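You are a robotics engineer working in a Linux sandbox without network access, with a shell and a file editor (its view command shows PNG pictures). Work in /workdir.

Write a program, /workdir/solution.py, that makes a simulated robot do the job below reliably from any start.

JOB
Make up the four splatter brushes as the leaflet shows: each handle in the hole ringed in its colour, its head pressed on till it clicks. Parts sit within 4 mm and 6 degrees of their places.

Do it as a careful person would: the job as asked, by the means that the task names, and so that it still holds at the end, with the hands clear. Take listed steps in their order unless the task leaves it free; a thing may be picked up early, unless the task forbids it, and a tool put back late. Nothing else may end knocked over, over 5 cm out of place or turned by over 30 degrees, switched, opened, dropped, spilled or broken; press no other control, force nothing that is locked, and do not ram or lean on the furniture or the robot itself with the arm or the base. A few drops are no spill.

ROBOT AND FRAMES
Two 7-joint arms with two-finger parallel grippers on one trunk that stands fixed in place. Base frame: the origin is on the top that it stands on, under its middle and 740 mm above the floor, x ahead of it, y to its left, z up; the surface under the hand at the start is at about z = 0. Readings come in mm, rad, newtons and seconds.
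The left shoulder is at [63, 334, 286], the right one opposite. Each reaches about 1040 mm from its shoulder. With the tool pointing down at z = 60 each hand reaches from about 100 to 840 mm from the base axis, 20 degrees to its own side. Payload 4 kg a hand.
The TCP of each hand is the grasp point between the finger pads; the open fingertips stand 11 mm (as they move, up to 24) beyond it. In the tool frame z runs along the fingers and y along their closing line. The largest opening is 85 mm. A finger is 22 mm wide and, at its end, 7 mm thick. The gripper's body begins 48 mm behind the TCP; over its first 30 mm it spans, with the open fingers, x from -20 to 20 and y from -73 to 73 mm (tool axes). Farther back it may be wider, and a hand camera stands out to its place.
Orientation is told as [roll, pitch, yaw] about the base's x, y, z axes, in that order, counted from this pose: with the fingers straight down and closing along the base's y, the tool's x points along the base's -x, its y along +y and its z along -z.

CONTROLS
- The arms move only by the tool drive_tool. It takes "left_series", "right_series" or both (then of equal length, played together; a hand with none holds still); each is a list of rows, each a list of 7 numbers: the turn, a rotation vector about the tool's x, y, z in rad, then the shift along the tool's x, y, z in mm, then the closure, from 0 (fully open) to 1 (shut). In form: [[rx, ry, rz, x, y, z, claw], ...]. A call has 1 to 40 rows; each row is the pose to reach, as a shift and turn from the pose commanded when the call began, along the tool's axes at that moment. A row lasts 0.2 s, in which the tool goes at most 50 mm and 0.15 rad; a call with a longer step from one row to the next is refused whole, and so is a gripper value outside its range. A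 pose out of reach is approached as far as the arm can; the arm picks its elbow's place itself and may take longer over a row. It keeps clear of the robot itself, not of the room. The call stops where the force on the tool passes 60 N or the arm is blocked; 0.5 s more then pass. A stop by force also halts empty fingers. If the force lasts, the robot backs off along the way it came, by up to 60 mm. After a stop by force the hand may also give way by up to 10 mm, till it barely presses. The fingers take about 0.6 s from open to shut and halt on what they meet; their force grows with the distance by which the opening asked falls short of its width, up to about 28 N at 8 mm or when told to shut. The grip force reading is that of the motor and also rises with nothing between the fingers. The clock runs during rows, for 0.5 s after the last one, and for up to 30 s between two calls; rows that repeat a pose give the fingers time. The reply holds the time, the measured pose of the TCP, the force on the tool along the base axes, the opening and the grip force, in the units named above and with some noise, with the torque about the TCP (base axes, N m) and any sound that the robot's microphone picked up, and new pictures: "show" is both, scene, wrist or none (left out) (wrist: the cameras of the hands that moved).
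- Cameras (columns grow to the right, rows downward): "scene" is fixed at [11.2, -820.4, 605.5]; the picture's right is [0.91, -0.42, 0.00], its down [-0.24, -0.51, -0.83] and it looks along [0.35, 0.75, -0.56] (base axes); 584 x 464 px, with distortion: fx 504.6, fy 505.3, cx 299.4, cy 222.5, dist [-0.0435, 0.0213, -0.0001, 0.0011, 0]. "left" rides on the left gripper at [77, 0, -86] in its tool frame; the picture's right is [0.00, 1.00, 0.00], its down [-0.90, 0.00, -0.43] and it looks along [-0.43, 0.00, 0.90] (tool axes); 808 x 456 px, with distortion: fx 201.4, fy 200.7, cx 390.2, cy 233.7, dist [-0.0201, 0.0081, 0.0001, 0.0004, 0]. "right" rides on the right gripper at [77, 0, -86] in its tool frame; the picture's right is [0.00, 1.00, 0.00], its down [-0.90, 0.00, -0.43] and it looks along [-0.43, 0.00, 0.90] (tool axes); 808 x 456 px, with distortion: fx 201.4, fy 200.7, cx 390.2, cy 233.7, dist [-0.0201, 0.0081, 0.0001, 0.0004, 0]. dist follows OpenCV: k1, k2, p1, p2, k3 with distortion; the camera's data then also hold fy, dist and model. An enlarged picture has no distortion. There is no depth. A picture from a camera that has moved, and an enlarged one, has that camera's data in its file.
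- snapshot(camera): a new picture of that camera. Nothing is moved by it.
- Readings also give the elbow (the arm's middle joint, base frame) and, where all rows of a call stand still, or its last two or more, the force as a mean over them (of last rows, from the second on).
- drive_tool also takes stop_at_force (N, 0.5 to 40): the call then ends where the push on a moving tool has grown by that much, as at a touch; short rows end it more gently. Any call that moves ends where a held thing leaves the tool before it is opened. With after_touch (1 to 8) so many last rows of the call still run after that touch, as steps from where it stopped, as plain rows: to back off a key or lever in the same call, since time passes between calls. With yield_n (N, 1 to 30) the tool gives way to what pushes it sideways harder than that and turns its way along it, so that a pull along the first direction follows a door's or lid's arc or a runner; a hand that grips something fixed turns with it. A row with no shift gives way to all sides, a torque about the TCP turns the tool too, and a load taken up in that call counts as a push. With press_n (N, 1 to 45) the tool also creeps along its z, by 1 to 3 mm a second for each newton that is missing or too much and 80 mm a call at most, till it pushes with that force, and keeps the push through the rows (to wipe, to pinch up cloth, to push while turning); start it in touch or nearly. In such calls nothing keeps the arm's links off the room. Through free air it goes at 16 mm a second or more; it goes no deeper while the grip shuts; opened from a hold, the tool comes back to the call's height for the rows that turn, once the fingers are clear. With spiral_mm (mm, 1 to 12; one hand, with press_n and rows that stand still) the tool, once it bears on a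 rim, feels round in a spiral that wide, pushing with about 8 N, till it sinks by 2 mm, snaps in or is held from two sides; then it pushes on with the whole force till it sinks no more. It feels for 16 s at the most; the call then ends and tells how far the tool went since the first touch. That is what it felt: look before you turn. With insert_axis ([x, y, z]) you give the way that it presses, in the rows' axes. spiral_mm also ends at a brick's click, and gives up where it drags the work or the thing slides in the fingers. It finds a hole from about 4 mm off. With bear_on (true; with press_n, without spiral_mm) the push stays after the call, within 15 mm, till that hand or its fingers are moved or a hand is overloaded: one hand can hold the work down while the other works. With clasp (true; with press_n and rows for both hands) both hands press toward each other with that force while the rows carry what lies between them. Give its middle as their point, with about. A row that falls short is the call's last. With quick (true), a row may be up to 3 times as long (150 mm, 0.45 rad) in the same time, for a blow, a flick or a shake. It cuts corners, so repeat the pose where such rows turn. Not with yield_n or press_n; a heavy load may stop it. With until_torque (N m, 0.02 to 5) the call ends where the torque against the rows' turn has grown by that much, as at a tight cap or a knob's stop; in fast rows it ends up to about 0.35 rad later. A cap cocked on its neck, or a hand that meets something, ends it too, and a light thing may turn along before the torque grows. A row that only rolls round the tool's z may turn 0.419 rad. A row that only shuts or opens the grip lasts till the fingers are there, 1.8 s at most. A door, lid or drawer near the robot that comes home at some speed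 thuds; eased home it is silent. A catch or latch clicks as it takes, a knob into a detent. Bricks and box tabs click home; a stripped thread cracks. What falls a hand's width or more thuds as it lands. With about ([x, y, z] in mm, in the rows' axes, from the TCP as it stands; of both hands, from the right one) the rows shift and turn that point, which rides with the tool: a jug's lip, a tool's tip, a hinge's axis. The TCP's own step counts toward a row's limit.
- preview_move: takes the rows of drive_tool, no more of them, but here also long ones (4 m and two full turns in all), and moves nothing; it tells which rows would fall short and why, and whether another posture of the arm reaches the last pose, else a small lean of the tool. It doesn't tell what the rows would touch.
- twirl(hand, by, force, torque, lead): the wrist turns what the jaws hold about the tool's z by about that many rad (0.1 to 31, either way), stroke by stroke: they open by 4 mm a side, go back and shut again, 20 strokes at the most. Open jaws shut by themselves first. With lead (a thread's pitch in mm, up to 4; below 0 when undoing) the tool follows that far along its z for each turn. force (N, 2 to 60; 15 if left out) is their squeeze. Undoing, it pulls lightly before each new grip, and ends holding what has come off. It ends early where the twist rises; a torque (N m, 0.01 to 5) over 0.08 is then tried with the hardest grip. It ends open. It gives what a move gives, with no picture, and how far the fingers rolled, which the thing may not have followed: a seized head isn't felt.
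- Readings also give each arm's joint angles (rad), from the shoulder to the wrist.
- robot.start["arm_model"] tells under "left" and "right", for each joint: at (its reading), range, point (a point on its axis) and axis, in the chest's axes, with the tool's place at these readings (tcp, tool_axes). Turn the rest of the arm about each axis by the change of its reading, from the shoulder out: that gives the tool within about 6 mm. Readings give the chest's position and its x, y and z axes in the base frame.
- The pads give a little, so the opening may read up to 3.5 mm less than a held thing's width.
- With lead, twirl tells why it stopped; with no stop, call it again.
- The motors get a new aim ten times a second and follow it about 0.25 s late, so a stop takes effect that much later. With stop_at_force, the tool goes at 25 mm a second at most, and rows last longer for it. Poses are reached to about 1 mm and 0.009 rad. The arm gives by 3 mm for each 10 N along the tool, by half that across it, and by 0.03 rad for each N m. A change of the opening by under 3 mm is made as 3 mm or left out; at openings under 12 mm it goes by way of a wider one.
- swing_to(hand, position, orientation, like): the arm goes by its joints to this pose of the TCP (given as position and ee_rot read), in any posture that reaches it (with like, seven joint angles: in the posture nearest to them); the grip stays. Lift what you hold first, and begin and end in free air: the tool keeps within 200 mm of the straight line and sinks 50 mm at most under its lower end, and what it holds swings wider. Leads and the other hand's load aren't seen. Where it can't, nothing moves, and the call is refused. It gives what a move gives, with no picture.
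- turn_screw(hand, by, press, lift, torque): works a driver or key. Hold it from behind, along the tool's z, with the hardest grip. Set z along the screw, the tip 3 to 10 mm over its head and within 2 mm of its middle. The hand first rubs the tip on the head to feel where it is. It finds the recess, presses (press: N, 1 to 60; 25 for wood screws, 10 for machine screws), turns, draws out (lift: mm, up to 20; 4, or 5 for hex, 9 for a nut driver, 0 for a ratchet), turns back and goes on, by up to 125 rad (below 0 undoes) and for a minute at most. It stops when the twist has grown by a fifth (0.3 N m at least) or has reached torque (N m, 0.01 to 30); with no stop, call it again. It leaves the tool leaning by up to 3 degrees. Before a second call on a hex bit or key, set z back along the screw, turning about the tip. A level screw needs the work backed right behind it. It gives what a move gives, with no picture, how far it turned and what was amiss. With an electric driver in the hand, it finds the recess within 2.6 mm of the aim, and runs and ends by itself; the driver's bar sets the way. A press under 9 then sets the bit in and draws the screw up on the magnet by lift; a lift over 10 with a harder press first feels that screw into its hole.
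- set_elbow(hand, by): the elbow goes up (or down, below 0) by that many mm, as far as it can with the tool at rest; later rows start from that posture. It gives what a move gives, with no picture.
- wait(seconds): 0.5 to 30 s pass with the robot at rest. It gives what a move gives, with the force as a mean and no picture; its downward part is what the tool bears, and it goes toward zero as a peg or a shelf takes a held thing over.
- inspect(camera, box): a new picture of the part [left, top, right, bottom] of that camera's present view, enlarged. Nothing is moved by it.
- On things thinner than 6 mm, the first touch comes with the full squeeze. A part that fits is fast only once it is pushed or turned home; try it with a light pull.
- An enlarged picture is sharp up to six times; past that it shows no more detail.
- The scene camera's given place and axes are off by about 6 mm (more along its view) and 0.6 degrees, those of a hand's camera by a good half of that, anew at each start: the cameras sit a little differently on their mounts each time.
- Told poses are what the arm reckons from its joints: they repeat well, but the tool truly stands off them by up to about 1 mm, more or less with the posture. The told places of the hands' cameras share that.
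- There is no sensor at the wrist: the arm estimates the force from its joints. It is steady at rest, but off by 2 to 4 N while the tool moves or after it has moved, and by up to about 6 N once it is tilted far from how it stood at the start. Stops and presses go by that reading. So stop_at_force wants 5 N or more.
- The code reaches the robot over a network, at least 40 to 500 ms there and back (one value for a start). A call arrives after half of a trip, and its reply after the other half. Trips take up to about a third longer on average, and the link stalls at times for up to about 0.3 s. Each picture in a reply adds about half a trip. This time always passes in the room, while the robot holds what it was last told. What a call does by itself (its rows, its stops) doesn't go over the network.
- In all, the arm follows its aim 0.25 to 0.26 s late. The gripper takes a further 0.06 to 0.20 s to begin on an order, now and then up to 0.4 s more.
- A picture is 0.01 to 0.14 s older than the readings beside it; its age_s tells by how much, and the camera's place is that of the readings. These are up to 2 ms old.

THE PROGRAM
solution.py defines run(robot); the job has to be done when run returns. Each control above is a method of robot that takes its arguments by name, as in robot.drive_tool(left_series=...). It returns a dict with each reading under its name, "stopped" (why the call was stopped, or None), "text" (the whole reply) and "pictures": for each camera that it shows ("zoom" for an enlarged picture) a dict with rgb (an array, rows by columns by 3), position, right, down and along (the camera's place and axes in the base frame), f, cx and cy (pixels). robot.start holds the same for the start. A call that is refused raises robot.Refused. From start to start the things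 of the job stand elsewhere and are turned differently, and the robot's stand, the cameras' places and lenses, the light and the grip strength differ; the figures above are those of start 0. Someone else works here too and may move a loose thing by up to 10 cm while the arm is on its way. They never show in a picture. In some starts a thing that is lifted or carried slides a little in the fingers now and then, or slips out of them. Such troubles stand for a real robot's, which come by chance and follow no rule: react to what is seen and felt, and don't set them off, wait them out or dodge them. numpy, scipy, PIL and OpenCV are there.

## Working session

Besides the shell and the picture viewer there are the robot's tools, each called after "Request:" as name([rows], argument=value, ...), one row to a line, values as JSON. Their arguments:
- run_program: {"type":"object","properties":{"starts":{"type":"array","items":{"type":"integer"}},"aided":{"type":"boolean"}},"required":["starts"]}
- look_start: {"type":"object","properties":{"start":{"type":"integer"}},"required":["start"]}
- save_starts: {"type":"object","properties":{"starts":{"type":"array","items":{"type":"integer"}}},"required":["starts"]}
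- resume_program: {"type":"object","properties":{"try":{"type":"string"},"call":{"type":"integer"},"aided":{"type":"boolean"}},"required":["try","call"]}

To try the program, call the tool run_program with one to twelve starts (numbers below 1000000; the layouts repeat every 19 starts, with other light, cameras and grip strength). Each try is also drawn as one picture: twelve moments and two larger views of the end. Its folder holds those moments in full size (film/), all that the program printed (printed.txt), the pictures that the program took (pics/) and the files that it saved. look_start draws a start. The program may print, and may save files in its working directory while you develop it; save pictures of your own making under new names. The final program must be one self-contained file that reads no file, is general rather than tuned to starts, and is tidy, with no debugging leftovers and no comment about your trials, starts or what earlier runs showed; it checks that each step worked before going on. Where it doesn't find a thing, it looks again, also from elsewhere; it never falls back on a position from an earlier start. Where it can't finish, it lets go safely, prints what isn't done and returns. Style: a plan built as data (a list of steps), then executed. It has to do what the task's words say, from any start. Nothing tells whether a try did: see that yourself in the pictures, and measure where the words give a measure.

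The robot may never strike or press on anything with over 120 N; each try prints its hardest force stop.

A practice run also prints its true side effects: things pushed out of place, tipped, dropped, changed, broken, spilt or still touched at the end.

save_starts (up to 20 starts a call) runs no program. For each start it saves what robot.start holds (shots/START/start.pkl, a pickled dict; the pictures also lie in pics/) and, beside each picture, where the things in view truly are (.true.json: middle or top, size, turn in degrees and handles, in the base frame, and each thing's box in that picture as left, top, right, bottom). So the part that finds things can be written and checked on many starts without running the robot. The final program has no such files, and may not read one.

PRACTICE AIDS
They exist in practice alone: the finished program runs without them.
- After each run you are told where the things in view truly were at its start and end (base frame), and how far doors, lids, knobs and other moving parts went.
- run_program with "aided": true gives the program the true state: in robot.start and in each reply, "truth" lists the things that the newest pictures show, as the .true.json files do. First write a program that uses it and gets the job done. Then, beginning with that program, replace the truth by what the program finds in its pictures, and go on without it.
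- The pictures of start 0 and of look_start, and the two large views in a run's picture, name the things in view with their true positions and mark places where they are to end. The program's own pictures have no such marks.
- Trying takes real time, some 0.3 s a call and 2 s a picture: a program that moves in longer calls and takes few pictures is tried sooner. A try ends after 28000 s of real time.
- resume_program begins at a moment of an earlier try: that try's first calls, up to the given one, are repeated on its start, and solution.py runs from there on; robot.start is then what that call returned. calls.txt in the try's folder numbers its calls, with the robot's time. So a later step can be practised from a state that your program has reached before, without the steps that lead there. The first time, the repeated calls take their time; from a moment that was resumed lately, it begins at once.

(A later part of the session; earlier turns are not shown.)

```bash
cd /workdir && sed -n 620,1180p /tmp/tidy.py
```

```text
def best_fit(part, guesses, views):
    """Fit a part roughly from each guess, and closely from the best of them."""
    fits = sorted((fit_part(part, guess, views, 4.0, 0.17, (7, 3), 2.5) for guess in guesses), key=lambda fit: -fit[1])
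    pose, _ = best_of(fit_part(part, pose, views, 2.0, 0.08, (3,)) for pose, _ in fits[:3])
    return shaken_fit(part, pose, views)


def tint_along(pose, views, low, high):
    """The usual tint of a part over a stretch of its axis."""
    points = pose.along(np.linspace(low, high, 12)[:, None])
    samples = [view.sample(cv2.blur(view.rgb, (9, 9)), view.project(points)[None])[0] for view in views]
    return np.median(tints(np.vstack(samples)), axis=0)


# ---------------------------------------------------------------- the arms

CAMERA = Pose(np.array([77.0, 0.0, -86.0]), turn([0, -0.4445, 0]) @ turn(np.pi / 2 * UP))
PAD_HALF, PAD_TIP, PAD_THICK = 11.0, 23.9, 6.7
FULL_OPENING = 85.0
# The arms keep to one family of postures: the elbow out in front and the wrist bent.
USUAL_RANGE = (np.array([-2.5, -0.3, -2.3, -np.pi, -np.pi, 0.13, -np.pi]), np.array([2.5, np.pi, 2.3] + 4 * [np.pi]))
SWING_ROOM = 12.0
JOINT_WEIGHTS = np.array([1.5, 1.5, 1, 1, 0.7, 0.8, 0.4])


def hand_balls(opening):
    """Balls (x, y, z, radius in the tool frame) that cover the hand behind its finger pads."""
    y = opening / 2
    side = [(8, y + 12, -18, 13), (-8, y + 12, -18, 13), (8, y + 28, -36, 13), (-8, y + 28, -36, 13),
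            (0, y / 4 + 51, -63, 16), (0, 22, -72, 25), (-40, 8, -93, 15), (-40, 8, -112, 15), (62, 25, -151, 25)]
    middle = [(0, 0, -105, 40), (0, 0, -145, 43), (0, 0, -190, 45), (0, 0, -235, 48), (0, 0, -280, 50),
              (83, 0, -98, 22), (58, 0, -112, 15)]
    return np.array(side + [(x, -y, z, r) for x, y, z, r in side] + middle, float)


def finger_blocks(opening):
    """What the fingers hide from the hand's own camera."""
    y = opening / 2
    parts = ((y + 3.3, 5, (11, 3.3, 19)), (y + 10, -5, (7.5, 4, 22)), (y + 24, -42, (20, 22, 29)))
    return [box((0, side * out, z), half, 0.7) for out, z, half in parts for side in (-1, 1)]


def drawn_back(opening):
    """How far short of PAD_TIP the fingertips are at a wide opening."""
    return 12.9 * ramp(opening, 28, FULL_OPENING) ** 1.5


def finger_points(shut, opening):
    """Points on the fingers, on their way from an opening to the width at which they shut."""
    inner, outer = shut / 2, opening / 2 + PAD_THICK
    across, out = np.linspace(-PAD_HALF, PAD_HALF, 7), np.linspace(inner, outer, 5)
    side = [(x, y, PAD_TIP) for x in across for y in out]
    side += [(x, y, z) for x in (-PAD_HALF, PAD_HALF) for y in out[::2] for z in (20, 16, 11, 5, -3, -12)]
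    side += [(x, outer + 6.5, z) for x in (-7.5, 0, 7.5) for z in (17, 10, 0)]
    side = np.array(side)
    side[:, 2] -= drawn_back(np.clip(2 * (side[:, 1] - PAD_THICK), shut, opening))
    return np.vstack([side, side * [1, -1, 1]])


class Chain:
    """Kinematics of one arm, for many postures at once."""

    def __init__(self, start, hand):
        model = start["arm_model"][hand]
        chest = Pose(np.array(start["chest position"]), np.array(start["chest axes"]).T)
        self.home, (self.low, self.high) = np.array(model["at"]), np.clip(np.array(model["range"]).T, *USUAL_RANGE)
        self.points, self.axes = chest.out(model["point"]), unit(np.array(model["axis"]) @ chest.R.T)
        self.tool = chest @ Pose(np.array(model["tcp"]), Rotation.from_matrix(model["tool_axes"]).inv().as_matrix())
        self.skews = np.array([np.cross(np.eye(3), axis) for axis in self.axes])

    def forward(self, postures):
        """Tool places and axes, and the points and axes of the joints."""
        change = np.atleast_2d(postures) - self.home
        R, t = np.tile(np.eye(3), (len(change), 1, 1)), np.zeros((len(change), 3))
        points, axes = np.empty((2, len(change), 7, 3))
        for j, skew in enumerate(self.skews):
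            points[:, j], axes[:, j] = R @ self.points[j] + t, R @ self.axes[j]
            angle = change[:, j, None, None]
            R = R @ (np.eye(3) + np.sin(angle) * skew + (1 - np.cos(angle)) * (skew @ skew))
            t = points[:, j] - R @ self.points[j]
        return R @ self.tool.p + t, R @ self.tool.R, points, axes

    def solve(self, goal, seeds, rounds=40):
        """Postures near the seeds that give the goal, and which of them do."""
        postures = np.array(seeds, float)
        for _ in range(rounds):
            p, R, points, axes = self.forward(postures)
            error = np.hstack([(goal.p - p) / 300, turn_between(R, goal.R)])
            if np.abs(error).max() < 1e-4:
                break
            effect = np.concatenate([cross(axes, p[:, None] - points) / 300, axes], 2)
            damped = effect.transpose(0, 2, 1) @ effect + 0.002 * np.eye(6)
            step = (effect @ np.linalg.solve(damped, error[..., None]))[..., 0]
            step /= np.maximum(1, 2 * np.abs(step).max(1, keepdims=True))
            postures = np.clip(postures + step, self.low + 0.12, self.high - 0.12)
        return postures, np.abs(error).max(1) < 1e-3

    def room(self, postures, blocks, balls):
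        """How far each posture keeps the arm, and the balls that ride on the tool, from everything."""
        p, R, points, _ = self.forward(postures)
        shoulder, elbow, wrist = points[:, 1, None], points[:, 3, None], points[:, 5, None]
        upper = shoulder + (elbow - shoulder) * np.array([0.4, 0.6, 0.8, 1.0])[:, None]
        lower = elbow + (wrist - elbow) * np.array([0.2, 0.4, 0.6, 0.8, 1.0])[:, None]
        hand = p[:, None] + balls[:, :3] @ R.transpose(0, 2, 1)
        column = rod(self.points[0] * [1, 1, 0], self.points[0] + 120 * UP, 54)
        outside = clearance(blocks + [column], np.concatenate([upper, lower, hand], 1), np.r_[[62] * 9, balls[:, 3]])
        inside = np.linalg.norm(hand[:, :, None] - upper[:, None], axis=-1) - balls[:, 3, None] - 60
        return np.minimum(outside, inside.min((1, 2)))


class Arm:
    """One arm with its hand and camera.

    load names the part in the hand, held is its pose there and hold the grip it was taken with.
    """

    def __init__(self, robot, hand):
        self.robot, self.hand = robot, hand
        self.side = 1 if hand == "left" else -1
        self.chain = Chain(robot.start, hand)
        self.lens = robot.start["pictures"][hand]
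        self.reply = robot.start
        self.aim = self.pose
        self.mount, self.mat = CAMERA, None
        self.opening = FULL_OPENING
        self.load = self.held = self.hold = None
        self.deliveries, self.clicked = 0, False
        self.parked = []
        self.rng = np.random.default_rng(0)

    def read(self, name):
        return np.array(self.reply[f"{self.hand}_{name}"], float)

    @property
    def pose(self):
        return Pose(self.read("position"), Rotation.from_euler("xyz", self.read("ee_rot")).as_matrix() @ TOOL_DOWN)

    @property
    def posture(self):
        return self.read("joint angles")

    @property
    def width(self):
        return float(self.read("grip_width"))

    def blocks(self):
        """This arm as an obstacle to the other."""
        points, tool = self.chain.forward(self.posture)[2][0], self.pose
        joints = [points[0] * [1, 1, 0], points[1], points[3], points[5], tool.along(-100)]
        return [rod(a, b, 62) for a, b in zip(joints, joints[1:])] + [box((25, 0, -80), (70, 65, 95), 15).at(tool)]

    def balls(self):
        fingers = [(0, side * (self.width / 2 + 5), z, 12.5) for side in (-1, 1) for z in (0, 14)]
        load = SHAPES[self.load].balls(self.held) if self.load else ()
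        return np.vstack([hand_balls(self.width), *fingers, *load])

    def drive(self, rows, **options):
        rows = [[*map(float, row), float(1 - self.opening / FULL_OPENING)] for row in rows]
        self.reply = self.robot.drive_tool(**{f"{self.hand}_series": rows}, **options)
        self.clicked |= bool(re.search("heard:.*(snap|click)", self.reply["text"]))
        return self.reply["stopped"]

    def slide(self, goal, step=15.0, **options):
        """Go straight from the pose last commanded to a new one; tells why the arm stopped short, if it did."""
        start = self.aim
        move = np.r_[start.R.T @ turn_between(start.R, goal.R), start.into(goal.p)]
        count = int(np.clip(np.ceil(max(np.linalg.norm(move[3:]) / step, np.linalg.norm(move[:3]) / 0.1)), 1, 40))
        stopped = self.drive(move * np.arange(1, count + 1)[:, None] / count, **options)
        if stopped:
            move *= np.clip(start.into(self.pose.p) @ move[3:] / (move[3:] @ move[3:] + 1e-6), 0, 1)
        self.aim = start @ Pose(move[3:], turn(move[:3]))
        return stopped

    def at(self, goal):
        return np.linalg.norm(goal.p - self.pose.p) < 1.2 and np.linalg.norm(turn_between(self.pose.R, goal.R)) < 0.015

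    def glide(self, goal):
        """Go straight to a pose through what should be free air."""
        for _ in range(2):
            stopped = self.slide(goal, step=8.0, stop_at_force=12)
            if stopped:
                raise Trouble(f"the {self.hand} hand was stopped: {stopped}")
            if self.at(goal):
                return
            self.aim = self.pose
        if np.linalg.norm(goal.p - self.pose.p) > 3:
            raise OutOfReach(f"the {self.hand} hand fell short")

    def grip(self, opening):
        self.opening = float(np.clip(opening, 0, FULL_OPENING))
        self.drive(np.zeros((3, 6)))

    def reach(self, poses, blocks, balls, start=None, margin=6.0, spare=0.15):
        """The cheapest posture at the first pose from which the arm can follow the rest, and its cost."""
        chain, start = self.chain, self.posture if start is None else start
        if max(np.linalg.norm(pose.along(-309) - chain.points[1]) for pose in poses) > 725:
            return None, np.inf
        seeds = [start, start + self.rng.normal(0, 0.6, (20, 7)), self.rng.uniform(chain.low, chain.high, (70, 7))]
        first, good = chain.solve(poses[0], np.vstack(seeds))
        first = now = first[good]
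        cost = 0.5 * (np.abs(first - start) * JOINT_WEIGHTS).sum(1)
        for pose, least in zip(poses, [max(margin, SWING_ROOM)] + [margin] * len(poses)):
            if not len(first):
                break
            now, good = chain.solve(pose, now, 12)
            slack, room = np.minimum(now - chain.low, chain.high - now), chain.room(now, blocks, balls)
            elbow = chain.forward(now)[2][:, 3, 2]
            cost = cost + (8 * np.maximum(0.45 - slack, 0).sum(1) + np.maximum(600 - elbow, 0) / 70
                           + 5 * np.maximum(0.45 - now[:, 3], 0) + np.maximum(25 - room, 0) / 12) / len(poses)
            good &= (room > least) & (slack.min(1) > spare)
            first, now, cost = first[good], now[good], cost[good]
        return (first[cost.argmin()], cost.min()) if len(first) else (None, np.inf)

    def route(self, goal, blocks, balls):
        """Postures to pass through so that the swing to a posture stays in free air."""
        chain, ends = self.chain, np.array([self.posture, goal])
        tight, tools = chain.room(ends, blocks, balls) - 3, chain.forward(ends)[0]

        def free(a, b):
            path = np.linspace(a, b, int(np.abs(b - a).max() / 0.05) + 2)
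            gone = np.linalg.norm(chain.forward(path)[0][:, None] - tools, axis=2)
            return (chain.room(path, blocks, balls) > np.minimum((tight + 0.2 * gone).min(1), 25)).all()

        if free(*ends):
            return [goal]
        share = np.clip(self.rng.uniform(-0.3, 1.3, (600, 1)), 0, 1)
        scatter = self.rng.uniform(0, 0.6, (600, 1)) * self.rng.normal(0, 1, (600, 7))
        stops = ends[0] + share * (goal - ends[0]) + scatter
        places = tools[0] + share * (tools[1] - tools[0]) + self.rng.uniform((-100, -80, -30), (150, 80, 280), (600, 3))
        stops, _ = chain.solve(Pose(places, chain.forward(stops)[1]), stops, 6)
        stops = np.clip(stops, chain.low + 0.15, chain.high - 0.15)
        p, R, _, _ = chain.forward(stops)
        over_table = (p[:, 0] > 130) & (p[:, 2] < 500) & (R[:, 2, 2] < 0.1)
        stops = np.vstack([ends, stops[over_table & (chain.room(stops, blocks, balls) > 30)][:250]])
        costs = 0.3 + np.linalg.norm((stops[:, None] - stops) * JOINT_WEIGHTS, axis=2) ** 1.5
        tried = {}
        for _ in range(400):
            before = dijkstra(costs, indices=1, return_predecessors=True)[1]
            way = [0]
            while way[-1] > 1 or len(way) == 1:
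                way.append(before[way[-1]])
            if way[-1] < 0:
                break
            for a, b in zip(way, way[1:]):
                tried[a, b] = tried.get((a, b)) or free(stops[a], stops[b])
                if not tried[a, b]:
                    costs[a, b] = costs[b, a] = np.inf
                    break
            else:
                for k in range(len(way) - 2, 0, -1):
                    if free(stops[way[k - 1]], stops[way[k + 1]]):
                        del way[k]
                return list(stops[way[1:]])
        raise Trouble("no free way for the arm")

    def swing(self, goal):
        """Go to a posture by the joints, in pieces that keep close to the way that was checked."""
        start = self.posture
        p, R, _, _ = self.chain.forward(np.linspace(start, goal, 9))
        widest, bow = np.abs(goal - start).max(), np.linalg.norm(p - np.linspace(p[0], p[-1], 9), axis=1).max()
        if widest < 2.6 and bow < 45:
            angles = Rotation.from_matrix(R[-1] @ TOOL_DOWN).as_euler("xyz")
            try:
                self.reply = self.robot.swing_to(hand=self.hand, position=p[-1].tolist(),
                                                 orientation=angles.tolist(), like=goal.tolist())
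            except self.robot.Refused as refusal:
                if widest < 0.5:
                    raise Trouble(f"the swing was refused: {refusal}") from refusal
            else:
                self.aim = self.pose
                if self.reply["stopped"]:
                    raise Trouble(f"the swing was stopped: {self.reply['stopped']}")
                return
        self.swing((start + goal) / 2)
        self.swing(goal)

    def zoom(self, frame):
        picture = self.robot.inspect(camera=self.hand, box=[int(edge) for edge in frame])["pictures"]["zoom"]
        tool = self.pose
        return View(picture, tool @ self.mount, tool, [block.at(tool) for block in finger_blocks(self.width)])

    def look(self, point, span):
        """An enlarged picture that shows at least span mm about a point."""
        size = np.array(self.lens["rgb"].shape[1::-1])
        seen = (self.pose @ self.mount).into(point)
        half = size / size[1] * np.clip(self.lens["f"] * span / seen[2], size[1] / 6, size[1] - 2) / 2
        middle = np.clip(self.lens["f"] * seen[:2] / seen[2] + [self.lens["cx"], self.lens["cy"]], half, size - half)
        return self.zoom([*(middle - half), *(middle + half)])


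# ---------------------------------------------------------------- the workplace

TABLE = box((400, 0, -50), (3000, 3000, 50))
TRUNK = (rod((0, 0, 0), (0, 0, 75), 62), box((-110, 0, 400), (75, 110, 400)))
UNSEEN = box((500, 0, 0), (380, 700, 280))
CLOSE_UP = 85.0
PARKING = ((260, 640, 420), (360, 560, 420), (140, 700, 440))


def down_at(point, yaw=0.0, roll=0.0):
    return Pose(np.array(point, float), turn([roll, 0, 0]) @ turn(yaw * UP) @ TOOL_DOWN)


@dataclass(frozen=True)
class Way:
    """Poses for the tool to pass through in straight lines; for work on a part: above it, near, there, away."""
    poses: tuple
    cost: float = 0.0
    opening: float = FULL_OPENING

    @property
    def there(self):
        return self.poses[2]


def choose(arm, ways, blocks, margin, limit=np.inf, later=lambda way: 0.0):
    """The cheapest way under a limit that the arm can follow: its cost, the way and the posture to begin it in.

    later tells what a way will cost in the moves that come after it.
    """
    best = (limit, None, None)
    for way in sorted(ways, key=lambda way: way.cost):
        if way.cost + 0.6 < best[0]:
            posture, strain = arm.reach(way.poses, blocks, hand_balls(way.opening), margin=margin)
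            cost = way.cost + 0.3 * strain
            if cost < best[0]:
                best = min(best, (cost + later(way), way, posture), key=lambda choice: choice[0])
    return best


class Cell:
    """The two arms, what is known of the things, and safe ways to move among them.

    places: the poses of the things, without the part in the hand; bare: the mat as last seen;
    fitted: handles seen in their holes and heads pressed home; misses: failed tries to grip each part;
    mishaps: what is worth another try, a fit that has too little to go on included.
    """

    def __init__(self, robot):
        self.arms = {hand: Arm(robot, hand) for hand in ("left", "right")}
        self.working = self.arms["left"]
        self.places, self.bare = {}, None
        self.fitted, self.misses = set(), Counter()
        self.troubles, self.upset, self.surveyed = 0, False, False
        self.mishaps = (Trouble, robot.Refused, ValueError)

    def other(self, arm):
        return self.arms["left" if arm.hand == "right" else "right"]

    def use(self, arm):
        """Give an arm the table to itself."""
        self.park(self.other(arm))
        self.working = arm
        return arm

    def handy(self, arm, point):
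        """Give the table to this arm, unless the other is much nearer to a point or alone can look at it."""
        def distance(either):
            return np.linalg.norm(point - either.chain.points[1]) - 150 * (either is arm)

        near, far = sorted(self.arms.values(), key=distance)
        return self.use(near if self.lookout(near, point) is not None else far)

    def in_stand(self):
        """The parts that stand in the stand or on a handle there."""
        return [name for name, pose in self.places.items() if name not in FIXTURES and is_upright(pose)
                and (np.abs(self.places["stand"].into(pose.p)[:2]) < (117, 31)).all()]

    def place_stand(self, stand):
        """Note a new place of the stand, and of what stands in it."""
        stand = Pose(stand.p * [1, 1, 0], stand.R)
        for name in self.in_stand():
            self.places[name] = stand @ self.places["stand"].inverse() @ self.places[name]
        self.places["stand"] = stand

    def blocks(self, *names):
        return [block for name, pose in self.places.items() if name in names for block in SHAPES[name].blocks(pose)]

    def things(self, without=()):
        beyond = WALL.at(self.places["leaflet"]) if "leaflet" in self.places else UNSEEN
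        return [TABLE, *TRUNK, *self.blocks(*set(SHAPES) - set(without)), beyond]

    def obstacles(self, arm):
        return self.things() + self.other(arm).blocks()

    def travel(self, arm, posture):
        for stop in arm.route(posture, self.obstacles(arm), arm.balls()):
            arm.swing(stop)

    def go(self, arm, ways, margin=6.0, **options):
        """Swing to the beginning of the best of some ways, and return that way."""
        _, way, posture = choose(arm, ways, self.obstacles(arm), margin, **options)
        if way is None:
            raise OutOfReach(f"the {arm.hand} hand cannot get there")
        self.travel(arm, posture)
        return way

    def park(self, arm):
        spots = [np.array(spot) * [1, arm.side, 1] for spot in PARKING]
        if min(np.linalg.norm(arm.pose.p - spot) for spot in spots) > 20:
            self.go(arm, [Way((down_at(spot, arm.side * 1.0),), 5.0 * rank) for rank, spot in enumerate(spots)])
        arm.parked = arm.blocks()

    def lookout(self, arm, point, height=CLOSE_UP):
        """A posture with the hand above a point and room to roll the wrist all round, if the arm has one."""
        balls = arm.balls()
        outer = balls[(balls[:, :2] != 0).any(1) | (balls[:, 2] > 0)]
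        swept = [np.column_stack([outer[:, :3] @ turn(roll * UP), outer[:, 3]]) for roll in np.arange(0.52, 6.2, 0.52)]
        blocks = self.things() + self.other(arm).parked
        away = unit((point - arm.chain.points[1]) * [1, 1, 0])
        leans = [np.zeros(3), 0.3 * away, -0.3 * away, 0.3 * heading(np.pi), 0.55 * away, -0.55 * away]
        choices = itertools.product(leans, (0, 50, 110))
        for lean, more in sorted(choices, key=lambda choice: 200 * np.linalg.norm(choice[0]) + choice[1]):
            R = turn(cross(UP, lean)) @ down_at(point, np.arctan2(-arm.pose.R[1, 0], -arm.pose.R[0, 0])).R
            pose = Pose(point - (height + more) * R[:, 2], R)
            posture, _ = arm.reach([pose], blocks, np.vstack([balls, *swept]), margin=15.0, spare=0.25)
            if posture is not None:
                return posture
        return None

    def views(self, arm, point, span, rolls=(-2.1, 0.0, 2.1), height=CLOSE_UP):
        """Close pictures of a point from several sides, got by rolling the wrist above it."""
        posture, views = self.lookout(arm, point, height), []
        if posture is None:
            raise OutOfReach(f"the {arm.hand} hand cannot look there")
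        for roll in sorted(rolls, reverse=bool(arm.posture[6] > 0)):
            self.travel(arm, np.r_[posture[:6], roll])
            views.append(arm.look(point, span))
        return views


# ---------------------------------------------------------------- ways to hold a part

@dataclass(frozen=True)
class Grip:
    """A family of holds, each entry from the best choice to the worst.

    slants: degrees between the fingers and the part's axis, and whether the camera is on the
    side of its upper (1) or lower (-1) end; depths: how far the pads reach past the axis;
    fronts: how far they stay from the lower end; openings: of the fingers on their way there;
    widths: the least and the most that they may read once they are shut.
    """
    slants: tuple
    depths: tuple
    fronts: tuple
    openings: tuple
    widths: tuple

    def span(self, part):
        return 2 * part.radii(12.0)[1]

    def settled(self, held):
        """A pose in the hand as the pads leave it: the axis midway between them, a blade flat against them."""
        return Pose(held.p * [1, 0, 1], axes_from(held.axis * [1, 0, 1], held.R[:, 0] * [1, self is not BLADE_GRIP, 1]))

    def holds(self, part, pose):
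        """For each way to turn the hand to a part: (cost, opening, tool pose) of its holds, cheapest first."""
        if abs(pose.axis[2]) > 0.9:
            above, rolls, roll_cost = pose.R[:, 0], range(0, 360, 180 if part.bladed else 45), 0.0
        else:
            above, rolls, roll_cost = unit(UP - pose.axis[2] * pose.axis), (0, 10, -10, 20, -20, 32, -32), 0.25
        for (i, (slant, camera)), (j, roll) in itertools.product(enumerate(self.slants), enumerate(rolls)):
            out = turn(np.radians(roll) * pose.axis) @ above
            sin, cos = np.sin(np.radians(slant)), np.cos(np.radians(slant))
            R = axes_from(-cos * pose.axis - sin * out, camera * (sin * pose.axis - cos * out))
            holds = []
            for choice in itertools.product(*map(enumerate, (self.depths, self.fronts, self.openings))):
                ranks, (depth, front, opening) = zip(*choice)
                tips = pose.along(front + PAD_HALF * sin) + (PAD_HALF * abs(cos) - depth) * out
                corner = front + PAD_HALF * sin * (1 + np.sign(round(cos, 3)))
                bite = depth - max(-corner, corner - part.barrel, 0) * abs(cos) / max(sin, 1e-9)
                cost = 0.3 * i + roll_cost * j + np.dot(ranks, (0.8, 0.4, 1.2))
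                if bite > 2.2 or slant == 0:
                    holds.append((cost, opening, Pose(tips - PAD_TIP * R[:, 2], R)))
            yield sorted(holds, key=lambda hold: hold[0])


class EndGrip(Grip):
    """Holds with a pad on each end of a lying head: slants lean the hand round it, fronts shift the hand across it."""

    def span(self, part):
        return part.length

    def settled(self, held):
        return held

    def holds(self, part, pose):
        if part is HANDLE or abs(pose.axis[2]) > 0.4:
            return
        axis, tip = unit(pose.axis * [1, 1, 0]), PAD_TIP - drawn_back(part.length)
        middle = np.r_[pose.along(part.length / 2)[:2], min(pose.p[2], pose.along(part.length)[2])]
        for i, (slant, camera) in enumerate(self.slants):
            out = turn(np.radians(slant) * axis) @ UP
            R = axes_from(-out, camera * cross(axis, out))
            holds = [(0.2 * i + 0.8 * j + 0.3 * k, opening, Pose(middle + (tip - depth) * out + front * R[:, 0], R))
                     for j, depth in enumerate(self.depths) for k, front in enumerate(self.fronts)
                     for opening in self.openings]
            yield sorted(holds, key=lambda hold: hold[0])


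# A slanting hold lets the hand take a lying part and turn it upright.
HANDLE_GRIP = Grip(slants=((45, -1), (52, -1), (38, -1), (60, -1)),
                   depths=(11, 8, 5.5, 4), fronts=(54, 47, 61, 40, 70), openings=(28, 21), widths=(11, 16))
RAISING_GRIP = Grip(slants=((60, 1), (55, 1), (65, 1), (45, -1), (40, -1)),
                    depths=(6.5, 5.5, 4.5, 3.5), fronts=(2.5, 4.5), openings=(28, 23), widths=(14.5, 19.8))
# Any hold will do to move a part out of a tight corner, even one by its ends where no finger fits behind it.
FREEING_GRIPS = (Grip(slants=tuple(itertools.product((90, 70, 110, 125, 140), (1, -1))),
                      depths=(5, 3.5, 2.5), fronts=(0, 6, -6, 14, -12, 30), openings=(28, 23), widths=(3, 22)),
                 EndGrip(slants=tuple(itertools.product((0, 12, -12, 25, -25, 38, -38), (1, -1))),
                         depths=(5, 3.5, 2, 1, 0), fronts=(0, 3, -3, 6, -6, 8, -8), openings=(70,), widths=(46, 61)))
# Just above a ferrule's taper the pads cannot slide down under a push, and they set a blade square.
BLADE_GRIP = Grip(slants=((0, 1),), depths=(PAD_HALF,), fronts=(32,), openings=(28,), widths=(2.2, 7.5))
FITTING_GRIPS = {
    "flat": BLADE_GRIP,
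    "stencil": replace(BLADE_GRIP, fronts=(7,), openings=(32,), widths=(15.5, 20)),
    "fan": BLADE_GRIP,
    "round": replace(BLADE_GRIP, widths=(7.8, 13)),
    **dict.fromkeys(RINGS, HANDLE_GRIP),
}


def free_holds(grip, part, pose, blocks):
    """For each way to turn the hand, the best hold that it can come down to without touching anything else."""
    blocks = [block for block in blocks if block.distance(pose.p) < 350]
    near = [TABLE] + [block for block in blocks if block.distance(pose.along(part.length / 2)) < 90]
    bodies = {opening: (hand_balls(opening), finger_points(grip.span(part), opening)) for opening in grip.openings}
    backs = np.array([0, 5, 12, 25, 45])[:, None, None] * UP
    for holds in grip.holds(part, pose):
        best = (np.inf,)
        for cost, opening, tool in itertools.takewhile(lambda hold: hold[0] < best[0], holds):
            balls, points = bodies[opening]
            gap = clearance(near, tool.out(points - backs)).min()
            if gap > 0.8 and clearance(blocks, tool.out(balls[:, :3] - backs), balls[:, 3]).min() > 3:
                best = min(best, (cost + 2 * max(2 - gap, 0), opening, tool), key=lambda hold: hold[0])
        if best[0] < np.inf:
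            yield best


# ---------------------------------------------------------------- looking for the things

# Sets of places to look from; y counts towards the looking arm's own side.
LOOKOUTS = (((350, 230, 400), (350, -230, 400)),
            ((400, 380, 380), (330, 60, 420), (400, -180, 380)),
            ((300, 140, 440), (470, 330, 350), (310, -200, 360)))
LEAST_MATCH = {"leaflet": 0.55, "stand": 0.18, "rack": 0.35, "board": 0.3}
LEAST_FIT, FAINT_FIT = 0.2, 0.15
HAIR_TINTS = {"flat": (-0.78, 0.63, -0.48), "stencil": (-0.12, 0.21, -0.18),
              "fan": (-0.14, 0.25, -0.24), "round": (-1.05, 0.26, -0.01)}


def label(name):
    return f"{name} handle" if name in RINGS else f"{name} head" if name in HEADS else name


def overview(cell, arm, attempt):
    """Wide pictures of the whole table, from other places after each failure."""
    cell.use(arm)
    spots, views = np.array(LOOKOUTS[(cell.troubles + attempt) % len(LOOKOUTS)]) * [1, arm.side, 1], []
    for spot in sorted(spots, key=lambda spot: spot[1] * np.sign(-arm.pose.p[1])):
        cell.go(arm, [Way((down_at(spot, 0, -arm.side * lean),), 20 * lean) for lean in (0, 0.3, 0.5)])
```

```bash
cd /workdir && cat src/i_work.py
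```

```text
# ---------------------------------------------------------------- handling the parts

STAND_OFF, LIFT, RELEASE = 45.0, 60.0, 14.0
FULL_PRESS, SIDE_PRESS = 30.0, 6.0
FAIR_COST, LAST_RESORT = 4.5, 6.5


def ways_to_put(held, opening, targets):
    """Ways that bring a part, held so, straight down to each of some (cost, pose)."""
    tools = [(cost, target @ held.inverse()) for cost, target in targets]
    return [Way((tool.shifted((LIFT + 30) * UP), tool.shifted(45 * UP), tool,
                 tool.shifted(25 * UP - STAND_OFF * tool.axis)), cost, opening) for cost, tool in tools]


def way_to_take(tool, cost, opening):
    near = tool.shifted(-STAND_OFF * tool.axis)
    return Way((near.shifted(40 * UP), near, tool, tool.shifted(LIFT * UP)), cost, opening)


def seat(cell, name):
    """Where a part belongs: a handle in its hole, a head on its handle's shoulder."""
    return cell.places["stand"] @ level(RINGS[BRUSHES.get(name, name)], 0, HOLE_FLOOR + SHOULDER * (name in HEADS), 0)


def headings(place, count):
    return [place @ level(0, 0, 0, yaw) for yaw in np.arange(count) * 2 * np.pi / count]


def fitted_poses(cell, name):
    """(cost, pose) for each way that a part may be turned on its seat."""
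    return [(0, pose) for pose in headings(seat(cell, name), 2 if SHAPES[name].bladed else 8 if name in HEADS else 16)]


def next_grip(name, pose):
    return RAISING_GRIP if name in HEADS and not is_upright(pose) else FITTING_GRIPS[name]


def best_take(cell, arm, name, pose, grips, limit=np.inf, onward=True):
    """The cost and the particulars of the cheapest way to take a part.

    Its fitting grip counts only if the part can be brought onward to its seat in it.
    Earlier grips and this arm are preferred; the choice grows freer with each failed try.
    """
    def later(way):
        if grip is not FITTING_GRIPS[name] or not onward:
            return 0.0
        puts = ways_to_put(way.there.inverse() @ pose, grip.widths[1] + RELEASE, fitted_poses(cell, name))
        return 0.0 if any(choose(taker, [put], blocks, 2.0)[1] for put in puts) else np.inf

    things, best = cell.things([name]), (limit, None)
    for rank, grip in enumerate(grips):
        if LAST_RESORT * rank > best[0]:
            break
        holds = list(free_holds(grip, SHAPES[name], pose, things))
        for taker, extra in ((arm, LAST_RESORT * rank), (cell.other(arm), LAST_RESORT * rank + 2.5)):
            blocks = things + cell.other(taker).parked
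            ways = [way_to_take(tool, cost + extra + arm.rng.uniform(0, 3 * cell.misses[name]), opening)
                    for cost, opening, tool in holds]
            cost, way, posture = choose(taker, ways, blocks, 2.0, best[0], later)
            if way is not None:
                best = (cost, (taker, grip, way, posture))
    return best


def take(cell, name, arm, grip, way, posture):
    """Come down on a part, aim once more by a close picture and shut the fingers on it."""
    part, last = SHAPES[name], cell.places[name]
    cell.misses[name] += 1
    cell.travel(cell.use(arm), posture)
    arm.opening = way.opening
    arm.glide(way.poses[1])
    middle = last.along(part.length / 2)
    pose, fit = fit_outline(part, last, [arm.look(middle, 1.5 * part.length)],
                            freedoms(np.diag([1.0, 1.0, 0.3]), [0.02 * UP]), middle, (3.5,))
    note("pregrasp", name, (fit, arm.side, way.cost, np.degrees(angle_between(-way.there.axis, last.axis)), *last.into(pose.p)), pose)  #dbg
    if fit < FAINT_FIT:
        raise Trouble(f"the {label(name)} is no longer where it was")
    arm.glide(pose @ last.inverse() @ way.there)
    arm.grip(0)
    note("shut", name, (arm.width, *arm.read("ft_force")), pose)  #dbg
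    del cell.places[name]
    if not grip.widths[0] < arm.width < grip.widths[1]:
        arm.grip(way.opening)
        raise Trouble(f"the fingers did not shut on the {label(name)}")
    arm.load, arm.hold, arm.held = name, grip, grip.settled(arm.pose.inverse() @ pose)
    arm.deliveries, arm.clicked, cell.misses[name] = 0, False, 0
    return arm


def check_hold(arm):
    if arm.width < 1.8:
        name, arm.load = arm.load, None
        raise Trouble(f"the {label(name)} slipped out of the fingers")


def pinch_point(held):
    return held.along(held.into([0, 0, PAD_TIP - 10])[2])


def slipped(held, swivel, slide=0.0):
    """A pose in the hand once it has turned between the pads and slid along its axis."""
    pivot, spin = pinch_point(held), turn([0, swivel, 0])
    return Pose(pivot - spin @ pivot + slide * held.axis, spin) @ held


def gauge(arm):
    """Measure anew how the load sits in the fingers; returns the view, or None if the load is not made out in it."""
    def fit_after(swivel=0.0, slide=0.0):
        guess = tool @ slipped(before, swivel, slide)
        pose, fit = fit_outline(part, guess, [view], basis, tool.out(pinch_point(before)), (4, 2))
        # Seen end on, a part has so few edges that it fits too easily.
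        sidelong = np.sin(angle_between(pose.axis, pose.along(20) - view.camera.p))
        return pose, fit * min(0.6 + 1.4 * sidelong, 1)

    check_hold(arm)
    part, tool, before = SHAPES[arm.load], arm.pose, arm.held
    view = arm.look(tool.out(before.along(0.2 * part.length)), 1.7 * part.length)
    (x, y, z), along = tool.R.T, tool.R @ before.axis
    across, swing = (2.5, 0.04) if part is HANDLE else (0.6, 0.05)
    basis = freedoms([4.0 * along, 0.3 * y, across * cross(along, y)], [0.01 * x, swing * y, 0.01 * z])
    pose, fit = fit_after()
    pose, fit = best_of([(pose, fit + 0.03), *map(fit_after, (0.15, -0.15, 0.35, -0.35)),
                         *(fit_after(slide=slide) for slide in (-24, -16, -8, 6, 16))])
    if fit < LEAST_FIT:
        pose, fit = best_of(fit_after(swivel, slide) for swivel in np.arange(-1.5, 1.6, 0.15) for slide in (0, -12))
    held = tool.inverse() @ pose
    note("gauge", arm.load, (fit, *(held.p - arm.held.p), np.degrees(turn_between(arm.held.R, held.R))[1]), pose)  #dbg
    if fit < LEAST_FIT:
        return None
    arm.held = held
    if angle_between(held.axis, before.axis) > 0.25:
        raise Trouble(f"the {label(arm.load)} has turned in the fingers")
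    return view


def carry(cell, arm, targets, **options):
    """Carry the load to above the best of some (cost, pose), and return that pose."""
    check_hold(arm)
    way = cell.go(arm, ways_to_put(arm.held, arm.width + RELEASE, targets), margin=2.0, **options)
    check_hold(arm)
    return way.there @ arm.held


def least_turned(target, arm, bladed=False):
    """The pose that lays the load's axis, and maybe its blade, along a target's with the least turn."""
    x = (arm.pose @ arm.held).R[:, 0]
    return Pose(target.p, axes_from(target.axis, target.R[:, 0] * np.sign(x @ target.R[:, 0]) if bladed else x))


def draw_back(arm):
    """Take the empty hand away along its fingers, and open it wide."""
    arm.glide(arm.pose.shifted(-STAND_OFF * arm.pose.axis))
    arm.glide(arm.pose.shifted(25 * UP))
    arm.grip(FULL_OPENING)


def let_go(cell, arm):
    """Stop pushing, open the fingers, note where the load was left and draw back."""
    check_hold(arm)
    arm.slide(arm.pose)
    cell.places[arm.load], arm.load = arm.pose @ arm.held, None
    arm.grip(arm.width + RELEASE)
    draw_back(arm)


def free_spots(cell, arm, room):
    """(cost, place) of the handiest places on the bare mat that have this much room round them."""
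    spots, bare = cell.bare
    gap = np.minimum(bare, clearance(cell.things()[1:], spots[:, None] + 10 * UP))
    own, other = (np.linalg.norm((spots - either.chain.points[1])[:, :2], axis=1) for either in (arm, cell.other(arm)))
    y = spots[:, 1]
    edge = np.min([y - y.min(), y.max() - y, WALL.at(cell.places["leaflet"]).distance(spots) - 20], axis=0)
    cost = (np.linalg.norm(spots - arm.pose.p, axis=1) / 200 + np.abs(own - 450) / 150
            + np.maximum(room + 30 - gap, 0) / 15 + np.maximum(300 - other, 0) / 20 + np.maximum(170 - edge, 0) / 40)
    chosen = []
    for k in np.argsort(cost):
        if gap[k] > room and spots[k, 0] > 240 and all(np.linalg.norm(spots[k] - spot) > 70 for _, spot in chosen):
            chosen.append((cost[k], spots[k]))
    return chosen[:5]


def places_to_stand(cell, arm):
    return [(cost, pose) for cost, spot in free_spots(cell, arm, 55) for pose in headings(level(*spot, 0), 8)]


def places_to_lay(cell, arm):
    """Poses for the load to lie on the mat with the hand above it, its upper end more or less towards the shoulder."""
    part, targets = SHAPES[arm.load], []
    rolled = Pose(np.zeros(3), axes_from(UP, arm.held.R.T @ [0.01, 0, -1])).inverse()
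    for cost, spot in free_spots(cell, arm, part.length / 2 + 25):
        inward = np.arctan2(*(arm.chain.points[1] - spot)[1::-1])
        for swerve in (0.3, -0.3, 0.9, -0.9, 1.5, -1.5, 2.3, -2.3):
            axis = heading(inward + swerve)
            foot = spot + part.radii(2.0)[0] * UP - part.length / 2 * axis
            targets.append((cost + 0.3 * abs(swerve), Pose(foot, axes_from(axis, UP)) @ rolled))
    return targets


def put_aside(cell, arm):
    """Stand the head in the hand on the mat if its hold allows that, else lay the load there."""
    def later(way):
        pose = way.there @ arm.held
        cost, choice = best_take(cell, arm, arm.load, pose, [next_grip(arm.load, pose)], LAST_RESORT)
        return max(cost - FAIR_COST, 0) if choice else LAST_RESORT

    standing = places_to_stand(cell, arm) if arm.load in HEADS and arm.hold not in FREEING_GRIPS else []
    target = carry(cell, arm, standing + [(cost + 20, pose) for cost, pose in places_to_lay(cell, arm)], later=later)
    arm.glide((target @ arm.held.inverse()).shifted(50 * UP))
    gauge(arm)
    tool = least_turned(target, arm) @ arm.held.inverse()
    if not arm.slide(tool.shifted(16 * UP), step=5.0, stop_at_force=12):
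        arm.slide(tool.shifted(-8 * UP), step=1.5, stop_at_force=6)
    note("down", arm.load, (arm.pose.p[2] - tool.p[2], *arm.read("ft_force")), arm.pose @ arm.held)  #dbg
    let_go(cell, arm)


def hover(arm, height, aim):
    """Hold the load a little above the pose that aim finds in a picture, till a new picture asks for no change."""
    for _ in range(4):
        view = gauge(arm)
        if view is None:
            raise Trouble(f"the {label(arm.load)} is not where it was in the fingers")
        tool = aim(view) @ arm.held.inverse()
        goal, here = tool.shifted(height * UP), arm.pose
        if np.linalg.norm(goal.p - here.p) < 3 and np.linalg.norm(turn_between(here.R, goal.R)) < 0.04:
            break
        arm.glide(goal)
    return tool


def sits(pose, place):
    """Whether a part stands at a place."""
    off = place.into(pose.p)
    return np.linalg.norm(off[:2]) < 7 and abs(off[2]) < 3.2 and angle_between(pose.axis, UP) < 0.08


def insert_handle(cell, arm, colour):
    """Bring the handle in the hand down into its hole."""
    def aim(view):
        stand, fit = fit_level(FIXTURES["stand"], cell.places["stand"], [view], 1.5, (5, 2))
        note("ring", "stand", (fit, *cell.places["stand"].into(stand.p)), stand)  #dbg
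        if fit < LEAST_FIT:
            raise Trouble("the stand is no longer where it was")
        hole = stand @ level(RINGS[colour], 0, HOLE_FLOOR, 0)
        if np.linalg.norm(hole.p - seat(cell, colour).p) > 4:
            cell.place_stand(stand)
        return least_turned(hole, arm)

    target = carry(cell, arm, fitted_poses(cell, colour))
    arm.glide((target @ arm.held.inverse()).shifted(68 * UP))
    # A swivel towards the camera hardly shows in a picture, so the later tries allow for one each way.
    for swivel in (0.0, 0.08, -0.11):
        goal = hover(arm, 58, aim) @ arm.held
        arm.held = slipped(arm.held, swivel)
        tool = goal @ arm.held.inverse()
        arm.glide(tool.shifted(40 * UP))
        arm.slide(tool.shifted(-3 * UP), step=3.0, stop_at_force=14)
        note("insert", colour, (arm.pose.p[2] - tool.p[2], *arm.read("ft_force")), arm.pose @ arm.held)  #dbg
        if arm.pose.p[2] < tool.p[2] + 12:
            return let_go(cell, arm)
        arm.slide(tool.shifted(58 * UP))
    raise Trouble(f"the {colour} handle does not go into its hole")


def mount_head(cell, arm, name, colour):
    """Bring the head in the hand down over the handle's spigot, and press it home."""
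    def aim(view):
        last = cell.places[colour]
        basis = freedoms(np.diag([1.5, 1.5, 0.2]), 0.008 * np.eye(3)[:2])
        pose, fit = fit_outline(HANDLE, last, [view], basis, last.along(15), (5, 2))
        note("spigot", colour, (fit, *(pose.along(107) - last.along(107))), pose)  #dbg
        if fit < FAINT_FIT:
            cell.fitted.discard(colour)
            raise Trouble(f"the {colour} handle is no longer where it was")
        cell.places[colour] = pose
        return Pose(pose.along(SHOULDER), target.R)

    target = carry(cell, arm, fitted_poses(cell, name))
    arm.glide((target @ arm.held.inverse()).shifted(48 * UP))
    tool = hover(arm, 32, aim)
    arm.slide(tool.shifted(-1 * UP), step=1.5, stop_at_force=7)
    note("mount", name, (arm.pose.p[2] - tool.p[2], *arm.read("ft_force")), arm.pose @ arm.held)  #dbg
    press_home(cell, arm, tool)


def press_home(cell, arm, tool):
    """Push the head in the hand down a little at a time till it clicks, with the tool near this pose, and let go.

    A head that is on its spigot without a click is let go of too, as lifting it would draw the handle out.
    """
    rest, home = arm.read("ft_force"), tool @ arm.held
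    for _ in range(24):
        push = arm.read("ft_force") - rest
        overdone = np.linalg.norm(push[:2]) > SIDE_PRESS or arm.pose.p[2] < tool.p[2] - 8
        if arm.clicked or push[2] > FULL_PRESS or overdone:
            break
        arm.slide(arm.aim.shifted(-2.4 * UP), step=0.8)
        check_hold(arm)
    note("press", arm.load, (arm.clicked, _, arm.width, *push), arm.pose @ arm.held)  #dbg
    if not arm.clicked:
        gauge(arm)
        if push[2] < 5 or (arm.pose @ arm.held).p[2] > home.p[2] + 9:
            raise Trouble(f"the {label(arm.load)} did not go onto its spigot")
    if arm.clicked or push[2] > FULL_PRESS:
        cell.fitted.add(arm.load)
    let_go(cell, arm)


def reseat_head(cell, arm, name, place):
    """Set a head that is on its spigot straight and press it home, without lifting it."""
    home = name in cell.fitted and sits(cell.places[name], place)
    _, choice = best_take(cell, arm, name, cell.places[name], [FITTING_GRIPS[name]], onward=False)
    if choice is None:
        raise Trouble(f"the {name} head cannot be gripped on its handle")
    arm = take(cell, name, *choice)
    arm.clicked |= home
    tool = least_turned(place, arm, HEADS[name].bladed) @ arm.held.inverse()
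    arm.slide(tool.shifted(((arm.pose @ arm.held).p - place.p) * UP), step=2.0, stop_at_force=12)
    press_home(cell, arm, tool)


def pick_up(cell, arm, name):
    """Lift a part in the most useful hold that its place allows, or else a neighbour that hems it in."""
    def distance(other):
        return np.linalg.norm(cell.places[other].along(30) - cell.places[name].along(30))

    loose = set(cell.places) - set(FIXTURES) - set(cell.in_stand())
    for part in sorted(filter(lambda other: distance(other) < 110, loose | {name}), key=distance):
        pose = cell.places[part]
        _, choice = best_take(cell, arm, part, pose, [next_grip(part, pose), *FREEING_GRIPS])
        if choice is not None:
            arm = take(cell, part, *choice)
            cell.fitted.discard(part)
            arm.glide(arm.pose.shifted(LIFT * UP))
            return check_hold(arm)
    raise DeadEnd(f"the {label(name)} cannot be gripped where it is")


def ready_to_deliver(arm, name):
    """Whether the hand has this part in the hold for fitting it, and has not yet failed twice with that hold."""
    arm.deliveries += 1
    return arm.load == name and arm.hold is FITTING_GRIPS[name] and arm.deliveries <= 2
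```

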